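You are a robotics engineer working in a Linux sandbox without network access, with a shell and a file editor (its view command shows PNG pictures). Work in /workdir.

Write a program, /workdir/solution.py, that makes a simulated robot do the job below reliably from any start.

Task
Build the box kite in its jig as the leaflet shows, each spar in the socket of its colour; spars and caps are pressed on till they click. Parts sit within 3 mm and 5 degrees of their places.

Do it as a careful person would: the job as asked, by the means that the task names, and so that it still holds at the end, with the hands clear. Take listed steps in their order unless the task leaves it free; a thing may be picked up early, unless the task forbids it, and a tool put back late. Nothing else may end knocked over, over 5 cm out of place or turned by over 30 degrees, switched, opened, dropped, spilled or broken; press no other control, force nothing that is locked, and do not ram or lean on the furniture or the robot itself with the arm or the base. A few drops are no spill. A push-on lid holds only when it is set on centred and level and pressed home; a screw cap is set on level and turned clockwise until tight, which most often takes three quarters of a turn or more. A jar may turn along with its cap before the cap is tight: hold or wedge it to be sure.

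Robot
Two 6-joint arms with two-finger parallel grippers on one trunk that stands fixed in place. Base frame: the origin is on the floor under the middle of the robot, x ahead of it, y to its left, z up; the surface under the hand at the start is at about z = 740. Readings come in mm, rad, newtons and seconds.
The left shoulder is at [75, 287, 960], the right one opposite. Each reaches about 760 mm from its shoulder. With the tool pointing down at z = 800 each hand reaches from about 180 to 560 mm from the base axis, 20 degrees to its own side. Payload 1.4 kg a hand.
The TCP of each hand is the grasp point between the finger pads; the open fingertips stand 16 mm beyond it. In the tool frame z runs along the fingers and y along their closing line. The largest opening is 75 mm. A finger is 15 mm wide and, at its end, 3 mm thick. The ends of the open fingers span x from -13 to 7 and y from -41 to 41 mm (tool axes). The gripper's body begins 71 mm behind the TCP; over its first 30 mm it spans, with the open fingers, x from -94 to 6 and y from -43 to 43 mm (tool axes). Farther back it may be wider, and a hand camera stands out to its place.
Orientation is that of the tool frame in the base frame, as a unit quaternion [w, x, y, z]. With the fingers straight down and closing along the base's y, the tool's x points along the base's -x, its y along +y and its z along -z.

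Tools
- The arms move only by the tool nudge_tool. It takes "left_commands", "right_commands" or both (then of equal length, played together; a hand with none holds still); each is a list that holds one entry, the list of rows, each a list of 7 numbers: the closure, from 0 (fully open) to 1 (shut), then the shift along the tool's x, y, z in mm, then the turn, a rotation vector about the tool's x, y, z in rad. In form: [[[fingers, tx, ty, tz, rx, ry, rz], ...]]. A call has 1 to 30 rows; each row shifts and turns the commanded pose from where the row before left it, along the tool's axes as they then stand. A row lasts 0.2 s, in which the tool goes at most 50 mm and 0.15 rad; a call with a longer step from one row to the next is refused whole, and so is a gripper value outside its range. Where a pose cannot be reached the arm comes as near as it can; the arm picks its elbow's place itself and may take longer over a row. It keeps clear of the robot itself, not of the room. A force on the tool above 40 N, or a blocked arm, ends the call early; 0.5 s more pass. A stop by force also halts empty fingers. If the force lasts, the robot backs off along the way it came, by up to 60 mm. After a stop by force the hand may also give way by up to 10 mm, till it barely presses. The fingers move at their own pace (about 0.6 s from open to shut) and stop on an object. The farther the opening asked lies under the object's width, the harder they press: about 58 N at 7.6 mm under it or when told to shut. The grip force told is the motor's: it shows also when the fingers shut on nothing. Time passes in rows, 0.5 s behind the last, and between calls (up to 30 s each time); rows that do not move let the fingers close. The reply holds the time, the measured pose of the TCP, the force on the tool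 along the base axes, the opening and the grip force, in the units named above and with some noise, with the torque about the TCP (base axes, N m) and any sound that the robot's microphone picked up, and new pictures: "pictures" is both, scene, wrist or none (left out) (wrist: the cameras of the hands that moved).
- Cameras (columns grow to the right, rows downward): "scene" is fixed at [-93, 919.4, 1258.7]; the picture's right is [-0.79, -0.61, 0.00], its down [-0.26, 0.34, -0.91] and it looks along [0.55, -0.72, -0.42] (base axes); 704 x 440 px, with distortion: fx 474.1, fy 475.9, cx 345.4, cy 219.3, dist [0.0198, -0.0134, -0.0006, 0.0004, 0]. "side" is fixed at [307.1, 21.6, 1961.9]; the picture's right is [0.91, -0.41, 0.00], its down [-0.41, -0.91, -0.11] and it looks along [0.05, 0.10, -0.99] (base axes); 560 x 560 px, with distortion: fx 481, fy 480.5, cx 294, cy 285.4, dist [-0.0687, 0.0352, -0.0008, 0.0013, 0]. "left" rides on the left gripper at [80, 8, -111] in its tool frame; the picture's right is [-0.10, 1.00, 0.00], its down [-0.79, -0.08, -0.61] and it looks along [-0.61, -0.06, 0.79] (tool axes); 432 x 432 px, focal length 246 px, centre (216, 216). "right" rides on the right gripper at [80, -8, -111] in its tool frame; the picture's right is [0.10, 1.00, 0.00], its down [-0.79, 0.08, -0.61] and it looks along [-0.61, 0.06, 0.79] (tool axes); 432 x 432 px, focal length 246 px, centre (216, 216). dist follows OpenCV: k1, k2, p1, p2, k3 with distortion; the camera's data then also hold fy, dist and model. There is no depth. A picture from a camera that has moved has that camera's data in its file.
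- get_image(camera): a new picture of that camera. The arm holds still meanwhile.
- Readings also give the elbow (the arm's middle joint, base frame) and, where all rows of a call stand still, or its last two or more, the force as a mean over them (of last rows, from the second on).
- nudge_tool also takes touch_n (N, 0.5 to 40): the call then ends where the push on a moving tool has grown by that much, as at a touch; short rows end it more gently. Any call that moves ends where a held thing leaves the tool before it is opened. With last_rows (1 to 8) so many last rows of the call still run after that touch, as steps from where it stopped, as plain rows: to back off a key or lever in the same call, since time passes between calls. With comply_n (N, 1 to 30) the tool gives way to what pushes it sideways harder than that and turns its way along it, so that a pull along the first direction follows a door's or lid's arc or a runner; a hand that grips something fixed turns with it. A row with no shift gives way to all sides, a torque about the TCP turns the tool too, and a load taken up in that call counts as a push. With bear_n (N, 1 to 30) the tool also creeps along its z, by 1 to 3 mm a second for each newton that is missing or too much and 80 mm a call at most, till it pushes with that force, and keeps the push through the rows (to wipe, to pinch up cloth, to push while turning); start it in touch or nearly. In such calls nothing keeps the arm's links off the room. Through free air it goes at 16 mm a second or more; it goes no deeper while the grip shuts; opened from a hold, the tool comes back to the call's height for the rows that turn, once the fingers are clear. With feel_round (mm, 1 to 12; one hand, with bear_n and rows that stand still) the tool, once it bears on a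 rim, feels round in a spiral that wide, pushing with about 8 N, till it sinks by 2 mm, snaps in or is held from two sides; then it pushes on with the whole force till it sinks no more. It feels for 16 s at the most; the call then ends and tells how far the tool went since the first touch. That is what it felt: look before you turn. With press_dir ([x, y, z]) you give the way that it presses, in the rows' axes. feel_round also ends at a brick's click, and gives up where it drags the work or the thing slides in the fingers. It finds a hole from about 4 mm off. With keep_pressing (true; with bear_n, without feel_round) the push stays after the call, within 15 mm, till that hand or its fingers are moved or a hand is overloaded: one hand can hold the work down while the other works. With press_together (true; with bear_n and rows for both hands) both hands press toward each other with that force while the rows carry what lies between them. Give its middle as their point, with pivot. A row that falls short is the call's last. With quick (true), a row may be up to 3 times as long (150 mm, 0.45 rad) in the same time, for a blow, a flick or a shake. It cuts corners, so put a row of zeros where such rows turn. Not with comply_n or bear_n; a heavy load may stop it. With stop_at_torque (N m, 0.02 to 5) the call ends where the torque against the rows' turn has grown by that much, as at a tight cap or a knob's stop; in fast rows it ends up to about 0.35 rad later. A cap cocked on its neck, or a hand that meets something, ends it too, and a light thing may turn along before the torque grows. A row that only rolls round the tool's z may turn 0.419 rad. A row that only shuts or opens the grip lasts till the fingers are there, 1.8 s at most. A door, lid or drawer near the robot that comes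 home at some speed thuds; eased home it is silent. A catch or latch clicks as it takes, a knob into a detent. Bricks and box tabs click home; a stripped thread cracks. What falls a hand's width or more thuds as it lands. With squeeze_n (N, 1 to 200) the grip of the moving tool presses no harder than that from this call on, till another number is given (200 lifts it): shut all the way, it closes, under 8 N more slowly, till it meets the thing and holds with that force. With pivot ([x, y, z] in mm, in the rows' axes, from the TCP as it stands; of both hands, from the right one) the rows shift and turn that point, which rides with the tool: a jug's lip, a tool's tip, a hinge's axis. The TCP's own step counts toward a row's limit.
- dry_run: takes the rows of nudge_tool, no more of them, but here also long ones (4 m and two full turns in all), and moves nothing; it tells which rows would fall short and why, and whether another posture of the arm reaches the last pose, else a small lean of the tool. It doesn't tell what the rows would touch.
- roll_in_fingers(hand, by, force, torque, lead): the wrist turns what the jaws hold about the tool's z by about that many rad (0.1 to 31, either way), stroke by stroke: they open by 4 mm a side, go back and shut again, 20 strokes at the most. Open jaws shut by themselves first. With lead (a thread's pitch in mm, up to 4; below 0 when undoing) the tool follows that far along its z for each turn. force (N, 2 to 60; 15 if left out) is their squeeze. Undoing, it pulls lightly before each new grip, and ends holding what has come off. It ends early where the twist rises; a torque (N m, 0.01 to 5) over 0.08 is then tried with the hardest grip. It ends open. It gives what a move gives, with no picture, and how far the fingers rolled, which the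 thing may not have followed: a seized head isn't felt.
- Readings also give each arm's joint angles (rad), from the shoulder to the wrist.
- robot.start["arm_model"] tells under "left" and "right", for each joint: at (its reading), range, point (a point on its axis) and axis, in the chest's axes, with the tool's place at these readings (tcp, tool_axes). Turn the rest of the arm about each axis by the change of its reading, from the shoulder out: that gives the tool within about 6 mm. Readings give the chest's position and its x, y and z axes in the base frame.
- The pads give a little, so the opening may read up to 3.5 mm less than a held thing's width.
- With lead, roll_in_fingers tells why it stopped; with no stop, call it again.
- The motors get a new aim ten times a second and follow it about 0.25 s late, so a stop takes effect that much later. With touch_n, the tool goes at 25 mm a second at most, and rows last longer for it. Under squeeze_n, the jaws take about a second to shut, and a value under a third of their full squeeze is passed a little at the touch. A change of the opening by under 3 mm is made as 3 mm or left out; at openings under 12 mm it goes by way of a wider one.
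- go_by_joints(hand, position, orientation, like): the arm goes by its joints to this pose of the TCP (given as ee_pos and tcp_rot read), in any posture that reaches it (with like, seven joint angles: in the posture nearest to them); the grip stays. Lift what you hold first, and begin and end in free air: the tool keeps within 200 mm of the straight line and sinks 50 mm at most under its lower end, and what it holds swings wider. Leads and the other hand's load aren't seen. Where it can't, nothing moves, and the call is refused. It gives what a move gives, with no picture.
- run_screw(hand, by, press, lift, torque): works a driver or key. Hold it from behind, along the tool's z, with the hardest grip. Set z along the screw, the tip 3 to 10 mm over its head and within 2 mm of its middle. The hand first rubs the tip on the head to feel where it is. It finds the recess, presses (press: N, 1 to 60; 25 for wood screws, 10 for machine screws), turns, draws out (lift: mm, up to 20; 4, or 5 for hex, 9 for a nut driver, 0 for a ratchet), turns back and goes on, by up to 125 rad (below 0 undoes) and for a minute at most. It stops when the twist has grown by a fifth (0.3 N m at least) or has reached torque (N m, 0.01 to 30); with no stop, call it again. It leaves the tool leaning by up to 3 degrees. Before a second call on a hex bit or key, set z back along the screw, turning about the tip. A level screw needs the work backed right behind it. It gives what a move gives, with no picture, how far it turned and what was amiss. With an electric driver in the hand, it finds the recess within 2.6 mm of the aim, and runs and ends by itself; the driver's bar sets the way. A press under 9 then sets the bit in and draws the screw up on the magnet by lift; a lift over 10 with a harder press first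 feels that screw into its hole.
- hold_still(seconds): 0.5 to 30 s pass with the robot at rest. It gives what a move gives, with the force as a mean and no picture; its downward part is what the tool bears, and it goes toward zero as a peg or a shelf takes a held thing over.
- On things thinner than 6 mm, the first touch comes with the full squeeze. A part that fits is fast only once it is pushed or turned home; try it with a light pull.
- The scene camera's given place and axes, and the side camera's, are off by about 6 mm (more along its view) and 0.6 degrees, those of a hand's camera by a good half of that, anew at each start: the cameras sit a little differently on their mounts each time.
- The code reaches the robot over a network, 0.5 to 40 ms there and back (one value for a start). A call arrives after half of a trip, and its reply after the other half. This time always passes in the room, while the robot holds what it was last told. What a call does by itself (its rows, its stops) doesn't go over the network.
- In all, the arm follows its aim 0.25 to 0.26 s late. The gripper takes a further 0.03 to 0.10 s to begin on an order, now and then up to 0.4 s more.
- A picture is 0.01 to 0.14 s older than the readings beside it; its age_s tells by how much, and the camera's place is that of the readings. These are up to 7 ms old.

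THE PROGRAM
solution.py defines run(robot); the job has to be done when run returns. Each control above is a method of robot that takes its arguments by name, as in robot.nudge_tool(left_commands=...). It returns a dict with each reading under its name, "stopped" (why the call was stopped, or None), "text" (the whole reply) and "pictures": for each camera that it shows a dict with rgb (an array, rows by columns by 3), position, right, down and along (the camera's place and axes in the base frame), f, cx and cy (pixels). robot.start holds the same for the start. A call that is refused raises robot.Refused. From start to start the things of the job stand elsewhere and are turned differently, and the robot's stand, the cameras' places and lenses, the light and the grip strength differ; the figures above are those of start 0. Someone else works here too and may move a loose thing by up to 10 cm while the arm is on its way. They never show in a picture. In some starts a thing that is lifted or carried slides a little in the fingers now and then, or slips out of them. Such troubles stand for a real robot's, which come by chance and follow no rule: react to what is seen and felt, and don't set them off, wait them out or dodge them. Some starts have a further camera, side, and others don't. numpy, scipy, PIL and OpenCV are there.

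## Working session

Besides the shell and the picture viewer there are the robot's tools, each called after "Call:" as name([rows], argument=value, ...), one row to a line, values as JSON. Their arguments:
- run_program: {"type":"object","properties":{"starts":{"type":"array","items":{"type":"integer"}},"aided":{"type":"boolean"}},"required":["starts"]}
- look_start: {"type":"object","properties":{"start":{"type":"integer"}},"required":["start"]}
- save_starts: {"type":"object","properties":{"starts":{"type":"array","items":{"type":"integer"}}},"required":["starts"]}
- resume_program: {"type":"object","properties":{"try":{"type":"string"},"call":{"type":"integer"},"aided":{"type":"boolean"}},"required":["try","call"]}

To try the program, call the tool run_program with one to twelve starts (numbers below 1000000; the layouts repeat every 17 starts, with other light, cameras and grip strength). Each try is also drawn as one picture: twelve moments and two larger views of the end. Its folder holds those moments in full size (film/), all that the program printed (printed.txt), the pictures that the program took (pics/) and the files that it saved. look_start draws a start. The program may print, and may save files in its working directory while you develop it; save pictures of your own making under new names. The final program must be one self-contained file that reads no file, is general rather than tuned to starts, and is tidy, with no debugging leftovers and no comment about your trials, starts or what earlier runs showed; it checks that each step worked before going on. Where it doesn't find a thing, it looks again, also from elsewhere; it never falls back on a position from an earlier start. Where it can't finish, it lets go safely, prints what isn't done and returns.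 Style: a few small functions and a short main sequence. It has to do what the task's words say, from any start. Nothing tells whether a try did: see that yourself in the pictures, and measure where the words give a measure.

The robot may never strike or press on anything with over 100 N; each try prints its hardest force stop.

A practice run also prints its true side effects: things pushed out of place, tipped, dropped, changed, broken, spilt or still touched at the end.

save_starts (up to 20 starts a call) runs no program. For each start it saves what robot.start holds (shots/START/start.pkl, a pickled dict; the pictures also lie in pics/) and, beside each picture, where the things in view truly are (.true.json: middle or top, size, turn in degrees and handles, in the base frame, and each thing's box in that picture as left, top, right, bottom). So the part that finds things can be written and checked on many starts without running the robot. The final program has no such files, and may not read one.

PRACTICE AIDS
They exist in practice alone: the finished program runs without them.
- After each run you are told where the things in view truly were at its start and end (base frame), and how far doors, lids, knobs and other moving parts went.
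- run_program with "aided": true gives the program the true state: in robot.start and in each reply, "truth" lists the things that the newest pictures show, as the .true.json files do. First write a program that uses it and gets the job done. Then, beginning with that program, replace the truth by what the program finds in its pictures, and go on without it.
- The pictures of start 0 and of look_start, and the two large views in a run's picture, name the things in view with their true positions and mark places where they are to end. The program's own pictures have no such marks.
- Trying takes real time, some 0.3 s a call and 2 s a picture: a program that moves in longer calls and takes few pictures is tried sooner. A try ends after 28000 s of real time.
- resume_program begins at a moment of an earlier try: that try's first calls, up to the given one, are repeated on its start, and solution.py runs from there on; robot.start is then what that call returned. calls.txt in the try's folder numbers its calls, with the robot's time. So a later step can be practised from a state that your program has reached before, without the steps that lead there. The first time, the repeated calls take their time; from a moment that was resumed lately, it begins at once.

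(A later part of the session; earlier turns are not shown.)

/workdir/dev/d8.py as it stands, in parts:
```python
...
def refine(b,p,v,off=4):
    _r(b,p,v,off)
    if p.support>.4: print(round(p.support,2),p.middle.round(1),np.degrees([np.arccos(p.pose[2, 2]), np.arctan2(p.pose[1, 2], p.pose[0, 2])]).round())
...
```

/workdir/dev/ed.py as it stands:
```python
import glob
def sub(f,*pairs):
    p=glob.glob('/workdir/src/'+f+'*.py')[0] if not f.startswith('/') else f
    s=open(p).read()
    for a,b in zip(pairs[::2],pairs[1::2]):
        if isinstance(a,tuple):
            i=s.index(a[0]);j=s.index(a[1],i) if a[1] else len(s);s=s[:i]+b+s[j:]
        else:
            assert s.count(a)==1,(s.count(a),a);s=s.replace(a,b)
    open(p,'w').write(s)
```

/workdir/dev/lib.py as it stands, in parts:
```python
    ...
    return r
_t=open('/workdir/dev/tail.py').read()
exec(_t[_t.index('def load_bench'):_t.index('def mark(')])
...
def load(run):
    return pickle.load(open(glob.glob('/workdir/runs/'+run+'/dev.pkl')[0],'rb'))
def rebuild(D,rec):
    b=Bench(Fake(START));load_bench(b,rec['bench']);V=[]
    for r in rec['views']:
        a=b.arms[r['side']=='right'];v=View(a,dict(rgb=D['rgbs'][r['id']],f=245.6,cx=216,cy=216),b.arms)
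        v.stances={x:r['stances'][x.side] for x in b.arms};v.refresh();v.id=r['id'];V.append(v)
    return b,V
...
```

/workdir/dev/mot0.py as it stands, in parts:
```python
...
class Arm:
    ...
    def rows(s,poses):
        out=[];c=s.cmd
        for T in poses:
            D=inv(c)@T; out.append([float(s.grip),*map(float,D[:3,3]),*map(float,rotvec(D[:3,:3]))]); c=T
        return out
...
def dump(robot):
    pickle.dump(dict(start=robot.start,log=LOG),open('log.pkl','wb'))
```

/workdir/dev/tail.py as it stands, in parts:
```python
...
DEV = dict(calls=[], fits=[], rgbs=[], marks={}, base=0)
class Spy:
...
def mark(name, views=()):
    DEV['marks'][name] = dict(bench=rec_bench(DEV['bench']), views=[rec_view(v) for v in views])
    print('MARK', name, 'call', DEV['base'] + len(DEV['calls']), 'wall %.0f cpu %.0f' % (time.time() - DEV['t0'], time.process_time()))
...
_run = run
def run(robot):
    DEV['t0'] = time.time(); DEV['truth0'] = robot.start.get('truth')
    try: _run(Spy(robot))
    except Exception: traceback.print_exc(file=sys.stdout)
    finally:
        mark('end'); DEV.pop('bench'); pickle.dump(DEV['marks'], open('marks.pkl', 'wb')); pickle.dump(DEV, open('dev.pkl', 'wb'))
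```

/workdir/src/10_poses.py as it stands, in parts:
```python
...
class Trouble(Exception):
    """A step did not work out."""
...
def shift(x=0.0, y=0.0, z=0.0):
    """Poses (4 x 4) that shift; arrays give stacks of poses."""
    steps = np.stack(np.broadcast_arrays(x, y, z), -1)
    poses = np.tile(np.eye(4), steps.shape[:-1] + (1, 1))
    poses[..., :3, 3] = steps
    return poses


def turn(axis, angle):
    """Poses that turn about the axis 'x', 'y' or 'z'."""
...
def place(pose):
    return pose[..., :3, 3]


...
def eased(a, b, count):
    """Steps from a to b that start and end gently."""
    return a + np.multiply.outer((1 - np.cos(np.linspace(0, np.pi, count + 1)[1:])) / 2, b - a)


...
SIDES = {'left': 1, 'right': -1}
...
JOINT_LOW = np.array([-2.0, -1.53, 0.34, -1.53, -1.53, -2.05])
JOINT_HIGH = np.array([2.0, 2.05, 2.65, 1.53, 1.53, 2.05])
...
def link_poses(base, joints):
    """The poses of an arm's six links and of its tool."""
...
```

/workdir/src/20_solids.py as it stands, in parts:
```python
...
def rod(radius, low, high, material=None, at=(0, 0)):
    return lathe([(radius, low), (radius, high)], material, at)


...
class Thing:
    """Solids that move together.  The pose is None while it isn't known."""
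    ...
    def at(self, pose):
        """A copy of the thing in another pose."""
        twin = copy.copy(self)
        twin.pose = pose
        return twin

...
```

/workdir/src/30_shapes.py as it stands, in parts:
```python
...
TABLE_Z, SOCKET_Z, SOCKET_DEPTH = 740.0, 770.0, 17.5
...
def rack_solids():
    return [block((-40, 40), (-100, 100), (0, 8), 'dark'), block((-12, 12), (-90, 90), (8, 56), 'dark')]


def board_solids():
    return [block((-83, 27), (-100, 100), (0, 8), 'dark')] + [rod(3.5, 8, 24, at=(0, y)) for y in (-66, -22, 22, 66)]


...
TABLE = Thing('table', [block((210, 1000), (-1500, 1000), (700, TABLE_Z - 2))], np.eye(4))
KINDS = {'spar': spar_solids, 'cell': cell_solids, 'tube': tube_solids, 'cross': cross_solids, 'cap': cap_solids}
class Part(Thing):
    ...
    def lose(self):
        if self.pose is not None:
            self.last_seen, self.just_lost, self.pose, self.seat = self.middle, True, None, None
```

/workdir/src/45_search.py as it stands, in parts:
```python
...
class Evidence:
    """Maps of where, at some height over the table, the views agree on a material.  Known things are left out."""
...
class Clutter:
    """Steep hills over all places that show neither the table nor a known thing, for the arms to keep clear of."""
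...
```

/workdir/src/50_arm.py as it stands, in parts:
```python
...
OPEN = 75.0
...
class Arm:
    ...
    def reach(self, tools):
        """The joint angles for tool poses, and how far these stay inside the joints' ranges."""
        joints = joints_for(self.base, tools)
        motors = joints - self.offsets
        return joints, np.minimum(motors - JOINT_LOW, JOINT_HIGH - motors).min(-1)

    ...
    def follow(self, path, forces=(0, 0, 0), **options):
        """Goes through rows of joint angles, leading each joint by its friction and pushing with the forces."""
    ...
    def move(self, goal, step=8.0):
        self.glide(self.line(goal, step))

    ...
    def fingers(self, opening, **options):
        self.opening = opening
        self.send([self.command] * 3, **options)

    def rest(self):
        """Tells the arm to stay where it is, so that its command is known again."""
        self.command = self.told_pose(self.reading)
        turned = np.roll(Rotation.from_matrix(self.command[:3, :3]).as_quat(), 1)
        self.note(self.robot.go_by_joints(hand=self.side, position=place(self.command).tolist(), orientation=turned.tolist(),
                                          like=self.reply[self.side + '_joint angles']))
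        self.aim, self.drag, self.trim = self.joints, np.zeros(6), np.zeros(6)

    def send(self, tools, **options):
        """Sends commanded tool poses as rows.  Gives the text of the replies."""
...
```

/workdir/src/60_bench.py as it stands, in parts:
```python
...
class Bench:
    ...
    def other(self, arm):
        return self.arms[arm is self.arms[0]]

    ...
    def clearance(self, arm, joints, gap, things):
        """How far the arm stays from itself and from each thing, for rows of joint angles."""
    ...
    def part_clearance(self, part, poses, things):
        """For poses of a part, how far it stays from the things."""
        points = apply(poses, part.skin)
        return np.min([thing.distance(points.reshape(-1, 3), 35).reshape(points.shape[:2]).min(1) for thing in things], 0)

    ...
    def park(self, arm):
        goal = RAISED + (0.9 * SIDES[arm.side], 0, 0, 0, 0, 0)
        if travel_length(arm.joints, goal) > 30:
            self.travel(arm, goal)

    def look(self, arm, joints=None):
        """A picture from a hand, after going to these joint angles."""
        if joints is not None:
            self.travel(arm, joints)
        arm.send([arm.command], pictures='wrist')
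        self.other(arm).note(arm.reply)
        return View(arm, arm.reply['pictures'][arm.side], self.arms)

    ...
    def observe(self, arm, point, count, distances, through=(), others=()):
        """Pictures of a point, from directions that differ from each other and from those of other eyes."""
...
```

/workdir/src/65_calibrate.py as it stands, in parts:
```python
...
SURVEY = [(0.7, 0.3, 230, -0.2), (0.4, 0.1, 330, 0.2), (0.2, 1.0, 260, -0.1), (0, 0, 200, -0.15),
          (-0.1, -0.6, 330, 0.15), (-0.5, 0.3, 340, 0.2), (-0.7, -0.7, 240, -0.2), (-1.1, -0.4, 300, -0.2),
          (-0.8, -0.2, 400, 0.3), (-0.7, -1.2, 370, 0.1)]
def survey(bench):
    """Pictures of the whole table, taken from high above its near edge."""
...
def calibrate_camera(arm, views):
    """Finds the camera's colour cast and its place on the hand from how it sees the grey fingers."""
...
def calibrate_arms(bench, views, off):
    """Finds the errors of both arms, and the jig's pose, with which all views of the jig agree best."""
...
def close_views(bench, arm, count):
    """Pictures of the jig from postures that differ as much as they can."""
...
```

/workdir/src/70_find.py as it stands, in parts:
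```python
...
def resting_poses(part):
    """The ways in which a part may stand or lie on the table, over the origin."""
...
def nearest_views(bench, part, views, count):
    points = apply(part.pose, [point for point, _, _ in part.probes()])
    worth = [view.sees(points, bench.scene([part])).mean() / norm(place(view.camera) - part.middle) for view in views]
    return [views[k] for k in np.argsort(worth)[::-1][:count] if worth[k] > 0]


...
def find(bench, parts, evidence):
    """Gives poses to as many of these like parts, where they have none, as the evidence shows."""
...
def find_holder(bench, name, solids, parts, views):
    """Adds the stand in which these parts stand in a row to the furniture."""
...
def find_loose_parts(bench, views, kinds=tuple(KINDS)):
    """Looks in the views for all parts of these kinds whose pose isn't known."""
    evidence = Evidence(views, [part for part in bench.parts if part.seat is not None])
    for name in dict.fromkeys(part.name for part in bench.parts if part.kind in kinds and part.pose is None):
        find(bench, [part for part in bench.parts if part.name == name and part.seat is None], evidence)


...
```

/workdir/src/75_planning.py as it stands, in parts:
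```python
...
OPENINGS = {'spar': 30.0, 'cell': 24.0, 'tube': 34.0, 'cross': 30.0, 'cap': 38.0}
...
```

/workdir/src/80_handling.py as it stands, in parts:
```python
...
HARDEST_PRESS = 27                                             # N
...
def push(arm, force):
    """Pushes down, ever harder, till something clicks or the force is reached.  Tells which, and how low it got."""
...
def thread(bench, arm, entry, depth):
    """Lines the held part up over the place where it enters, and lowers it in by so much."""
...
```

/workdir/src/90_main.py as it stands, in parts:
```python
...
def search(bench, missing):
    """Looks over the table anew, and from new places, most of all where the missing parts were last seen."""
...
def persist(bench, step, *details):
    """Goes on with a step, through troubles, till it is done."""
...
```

```bash
cd /workdir/dev; cp -r ../src ../src_028; cat > e1.py <<'E'
from ed import sub
sub('70',('def find(bench','def find_holder'),'''def find(bench, parts, evidence):
    """Gives poses to as many of these like parts, where they have none, as the evidence shows."""
    def accept(least):
        for support, pose, middle in sorted(found, key=lambda each: -each[0]):
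            if missing and support > least and all(part in missing or norm(part.middle - middle) > 12 for part in parts):
                missing.pop().pose = pose
        return not missing

    scout, found, missing = copy.copy(parts[0]), [], [part for part in parts if part.pose is None]
    passable = ['rack', 'board'] + ['clutter'] * (scout.kind in ('cell', 'cross'))
    solid = bench.scene([TABLE] + [bench.furniture.get(name) for name in passable])
    for rests in resting_poses(scout):
        guesses = [] if accept(0.7) else evidence.guesses(scout, rests, 60, 6 if scout.kind == 'spar' else 3)
        for pose in [pose for pose in guesses if bench.part_clearance(scout, pose[None], solid)[0] > -3][:15]:
            if not accept(0.7):
                scout.pose = pose
                views = nearest_views(bench, scout, evidence.views, 6)
                (orient_cap if scout.kind == 'cap' else refine)(bench, scout, views)
                found.append((scout.support * len(views) / (len(views) + 0.5), scout.pose, scout.middle))
    print('  find', scout.name, len(found), [(round(float(s), 2), m.round().astype(int).tolist()) for s, _, m in sorted(found, key=lambda each: -each[0])[:len(parts) + 1]])  # dev
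    accept(0.62 if scout.kind == 'tube' else 0.5)


''',('def find_loose_parts',None),'''def find_loose_parts(bench, views, kinds=tuple(KINDS)):
    """Looks in the views for all parts of these kinds whose pose isn't known."""
    names = dict.fromkeys(part.name for part in bench.missing() if part.kind in kinds)
    known = [part for part in bench.parts if part.pose is not None and (part.seat is not None or part.kind == 'cell')]
    evidence = names and Evidence(views, known)
    for name in names:
        find(bench, [part for part in bench.parts if part.name == name and part.seat is None], evidence)


def take_stock(bench, views):
    """Checks the loose parts that are known, and finds the others, their stands and whatever else is on the table."""
    for part in [part for part in bench.parts if part.seat is None and part.pose is not None]:
        refine(bench, part, nearest_views(bench, part, views, 8))
        if part.support < 0.5:
            print('  gone', part.name, part.middle.round(), round(part.support, 2))  # dev
            part.lose()
    find_loose_parts(bench, views, ['cell'])
    find_loose_parts(bench, views, ['spar', 'cross', 'tube'])
    for name, solids, kind in (('rack', rack_solids(), 'spar'), ('board', board_solids(), 'tube')):
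        find_holder(bench, name, solids, [part for part in bench.parts if part.kind == kind and part.seat is None], views)
    bench.furniture['clutter'] = Clutter(views, bench.scene([TABLE]))
    find_loose_parts(bench, views)
''')
sub('60','''    def scene(self''','''    def missing(self):
        return [part for part in self.parts if part.pose is None]

    def scene(self''',
"""            good[good] = self.clearance(arm, joints[good], OPEN, self.scene([arm.load]) + robot).min(0) > 25""",
"""            berths = [BERTH.at(part.pose) for part in self.parts
                      if part.kind == 'cell' and part.pose is not None and part.pose[2, 3] < SOCKET_Z - 10]
            good[good] = self.clearance(arm, joints[good], OPEN, self.scene([arm.load]) + robot + berths).min(0) > 25""",
"""MARGIN = 18.0 ""","""BERTH = Thing('berth', [rod(170, 0, 60)])                       # where someone may have moved a loose cell to
MARGIN = 18.0 """)
sub('65',('def survey','def calibrate_camera'),'''def survey(bench, scatter=0.0):
    """Pictures of the whole table, taken from high above its near edge."""
    views = []
    for arm in bench.arms:
        bench.park(bench.other(arm))
        arm.opening, sign = OPEN, SIDES[arm.side]
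        for bearing, heading, out, lean in bench.random.normal(SURVEY, scatter * np.array([0.15, 0.2, 20, 0.1])):
            tool = (arm.base @ turn('z', sign * bearing) @ shift(out, 0, 90)
                    @ turn('z', sign * (heading - bearing)) @ turn('y', np.pi - lean))
            joints = np.clip(arm.reach(shift(z=[0, 25, 50]) @ tool)[0], JOINT_LOW + 0.1, JOINT_HIGH - 0.1)
            clear = bench.clearance(arm, joints, OPEN, bench.scene()).min(0) > MARGIN
            if clear.any():
                views.append(bench.look(arm, joints[clear][0]))
    return views


''')
sub('50','''            text += self.reply['text']
''','''            self.clicked |= 'snap' in self.reply['text'] or 'click' in self.reply['text']
''',"rows, text = [], ''","rows = []","""' % self.side)
        return text
""","""' % self.side)
""",'''as rows.  Gives the text of the replies."""''','''as rows."""''',"        return self.send(self.told_pose","        self.send(self.told_pose",
"self.opening, self.load, self.grip = OPEN, None, None","self.opening, self.load, self.grip, self.clicked = OPEN, None, None, False")
sub('80',('def push','def thread'),'''def push(arm, force):
    """Pushes down, ever harder, till something clicks or the force is reached.  Tells how far it stayed over its aim."""
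    for now in [*range(3, force, 3), force]:
        arm.follow([arm.aim] * 4, np.outer(np.linspace(max(now - 3, 0), now, 5)[1:], (0, 0, -1)))
        off = place(arm.tool) - place(link_poses(arm.base, arm.aim)[-1])
        if arm.clicked or norm(off[:2]) > 12:
            break
    print('  push', now, arm.clicked, off.round(1), arm.reply[arm.side + '_wrist_force'], arm.gap)  # dev
    arm.follow([arm.aim] * (now // 2 + 2), np.outer(eased(now, 0, now // 2 + 2), (0, 0, -1)))
    return off[2]


''',"push(arm, 4)[1] <","push(arm, 4) <",
"""    elif not push(arm, HARDEST_PRESS)[0]:
        raise Trouble('the %s does not click' % part.name)
""","""    for _ in range(3 * (part.kind in CLICKING)):
        if not arm.clicked:
            push(arm, HARDEST_PRESS)
    part.clicked = arm.clicked
""","    tool = thread(bench","    arm.clicked = False\n    tool = thread(bench",
"views = bench.observe(eye, part.middle, 2, (220, 450), [part])","views = bench.observe(eye, part.middle, 2, (220, 450), [part] + bench.parts[:4])",
"EMPTY = 0.6 ","CLICKING = ('spar', 'cap')\nEMPTY = 0.6 ",
"""    arm.move(shift(z=-1) @ tool, 2.5)
    arm.load, part.pose = None, arm.tool @ arm.grip
""","""    fingertips = bench.clearance(arm, arm.reach(tool[None])[0], arm.gap, [TABLE])[1, 0]
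    arm.move(shift(z=max(3 - fingertips, -0.5)) @ tool, 2)
    arm.load, part.pose = None, arm.tool @ arm.grip
    for _ in range(2):
        arm.fingers(min(arm.gap + 4, OPENINGS[part.kind]))
""")
sub('30',"self.seat, self.last_seen, self.just_lost = None, None, False","self.seat, self.clicked, self.last_seen, self.searches = None, False, None, 0",
"self.last_seen, self.just_lost, self.pose, self.seat = self.middle, True, None, None","self.last_seen, self.searches, self.pose, self.seat = self.middle, 0, None, None")
sub('90',('def get_ready','def move_closer'),'''def search(bench):
    """Looks over the table anew and, for what is missing then, also from close by and from other sides."""
    views = survey(bench, scatter=1.0)
    take_stock(bench, views)
    if bench.missing() and all(part.kind != 'spar' for part in bench.missing()):
        for arm in bench.arms[::-1]:
            bench.park(bench.other(arm))
            for part in bench.missing()[:3]:
                anywhere = bench.random.uniform((250, -400), (750, 300))
                x, y = anywhere if part.last_seen is None else bench.random.normal(part.last_seen[:2], 70 * part.searches)
                views += bench.observe(arm, np.array([x, y, TABLE_Z + 20]), 3, (250, 500), bench.parts + [bench.jig])
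        take_stock(bench, views)
    for part in bench.missing():
        part.searches += 1


def account_for_parts(bench):
    """Searches if a part is missing that has not been searched for enough.  Tells whether there was none."""
    if all(part.searches >= 3 for part in bench.missing()):
        return True
    search(bench)
    return False


def get_ready(bench):
    """Learns the arms' errors and finds everything on the table."""
    for arm in bench.arms:
        arm.rest()
    wide = survey(bench)
    for arm in bench.arms:
        calibrate_camera(arm, wide)
    for off in (10, 5):
        calibrate_arms(bench, wide, off)
    take_stock(bench, wide)
    persist(bench, account_for_parts)
    views = wide + [view for arm in bench.arms[::-1] for view in close_views(bench, arm, 8)]
    for off in (6, 3):
        calibrate_arms(bench, views, off)
    take_stock(bench, wide)
    mark('cal2', views)  # dev


''',"""    if any(part.just_lost and part.pose is None for part in parts):
        search(bench, [part for part in parts if part.pose is None])
    elif plan""","""    if not account_for_parts(bench):
        return False
    if plan""","""        DEV['searches'] = DEV.get('searches', 0) + 1; assert DEV['searches'] < 2  # dev
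        search(bench, parts)
""","""        assert False, 'no plan'  # dev
""")
E
python e1.py; ./build.sh ""; cat build.sh; cat > g5.py <<'E'
from lib import *
for run in sys.argv[1:]:
    D=load(run);b,V=rebuild(D,D['marks']['cal2']);b.furniture={}
    for p in b.parts: p.pose=None
    t=time.time();take_stock(b,V[:20]);print(run,[p.name for p in b.missing()],round(time.time()-t))
E
python g5.py 028_start{3,6} | cut -c1-150
```

```text
1526 lines
#!/bin/bash
# build.sh [experiment.py]  -> dev solution;  build.sh final -> clean solution
cd /workdir
python3 - "$1" <<'P'
import glob,sys
x=sys.argv[1]
fs=sorted(glob.glob('src/[0-9]*.py'))
s='\n\n'.join(open(f).read() for f in fs)
if x!='final':
    if x: s+='\n\n'+open('dev/'+x).read()
    s+=open('dev/tail.py').read()
else: s=''.join(l for l in s.splitlines(True) if not l.rstrip().endswith('# dev'))
compile(s,'solution.py','exec');open('solution.py','w').write(s);print(len(s.splitlines()),'lines')
P
  find red cell 1 [(0.74, [326, 278, 779])]
  find yellow cell 1 [(0.83, [510, 266, 778])]
  find red spar 30 [(0.66, [607, -108, 876]), (0.18, [369, -496, 878])]
  find blue spar 30 [(0.61, [627, -148, 877]), (0.18, [372, 720, 878])]
  find green spar 30 [(0.7, [587, -69, 876]), (0.18, [328, -537, 746])]
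  find yellow spar 30 [(0.62, [647, -187, 877]), (0.2, [562, 192, 875])]
  find cross 1 [(0.81, [405, 457, 748])]
  find tube 4 [(0.88, [466, -145, 779]), (0.88, [456, -188, 780]), (0.87, [446, -231, 780]), (0.86, [475, -102, 779])]
  find cap 4 [(0.88, [300, -291, 749]), (0.85, [328, -251, 749]), (0.82, [302, 130, 748]), (0.82, [217, -194, 748])]
028_start3 [] 25
  find red cell 1 [(0.76, [450, 327, 778])]
  find yellow cell 1 [(0.77, [631, 390, 779])]
  find red spar 30 [(0.63, [643, -125, 877]), (0.21, [378, 390, 874])]
  find blue spar 30 [(0.59, [633, -167, 877]), (0.38, [473, 482, 747])]
  find green spar 30 [(0.65, [654, -82, 877]), (0.19, [420, -405, 878])]
  find yellow spar 30 [(0.63, [621, -209, 877]), (0.34, [666, 304, 874])]
  find cross 1 [(0.82, [436, 508, 748])]
  find tube 4 [(0.9, [468, -183, 779]), (0.89, [467, -51, 779]), (0.86, [467, -95, 780]), (0.86, [467, -139, 780])]
  find cap 5 [(0.9, [523, -231, 750]), (0.9, [530, -142, 749]), (0.9, [332, 26, 750]), (0.86, [682, 174, 749]), (0.0, [373, 435, 749])]
028_start6 [] 21
```

```bash
cd /workdir/dev; cat > e2.py <<'E'
from ed import sub
sub('70',"guesses = [] if accept(0.7) else","guesses = [] if accept(enough + 0.08) else","if not accept(0.7):","if not accept(enough + 0.08):","    accept(0.62 if scout.kind == 'tube' else 0.5)","    accept(enough)",
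"    passable = [","    enough = 0.62 if scout.kind == 'tube' else 0.5\n    passable = [")
sub('/workdir/dev/tail.py',("    try: _run(Spy",None),'''    out = sys.stdout; sys.stdout = open('log.txt', 'w', buffering=1)
    try: _run(Spy(robot))
    except Exception: traceback.print_exc(file=sys.stdout); print('EXC', traceback.format_exc()[-200:], file=out)
    finally:
        mark('end'); b = DEV.pop('bench'); pickle.dump(DEV['marks'], open('marks.pkl', 'wb')); pickle.dump(DEV, open('dev.pkl', 'wb'))
        sys.stdout.close(); sys.stdout = out
        print(''.join(l for l in open('log.txt') if l.startswith(('trouble', 'not done', 'done')) or 'thud' in l)[-600:], 'unseated', [p.name for p in b.parts if p.seat is None])
''')
E
python e2.py; ./build.sh ""; df -h /workdir | tail -1; du -sh ../runs
```

```text
1530 lines
/dev/vda        252G  4.1G   78G   5% /
2.3G	../runs
```

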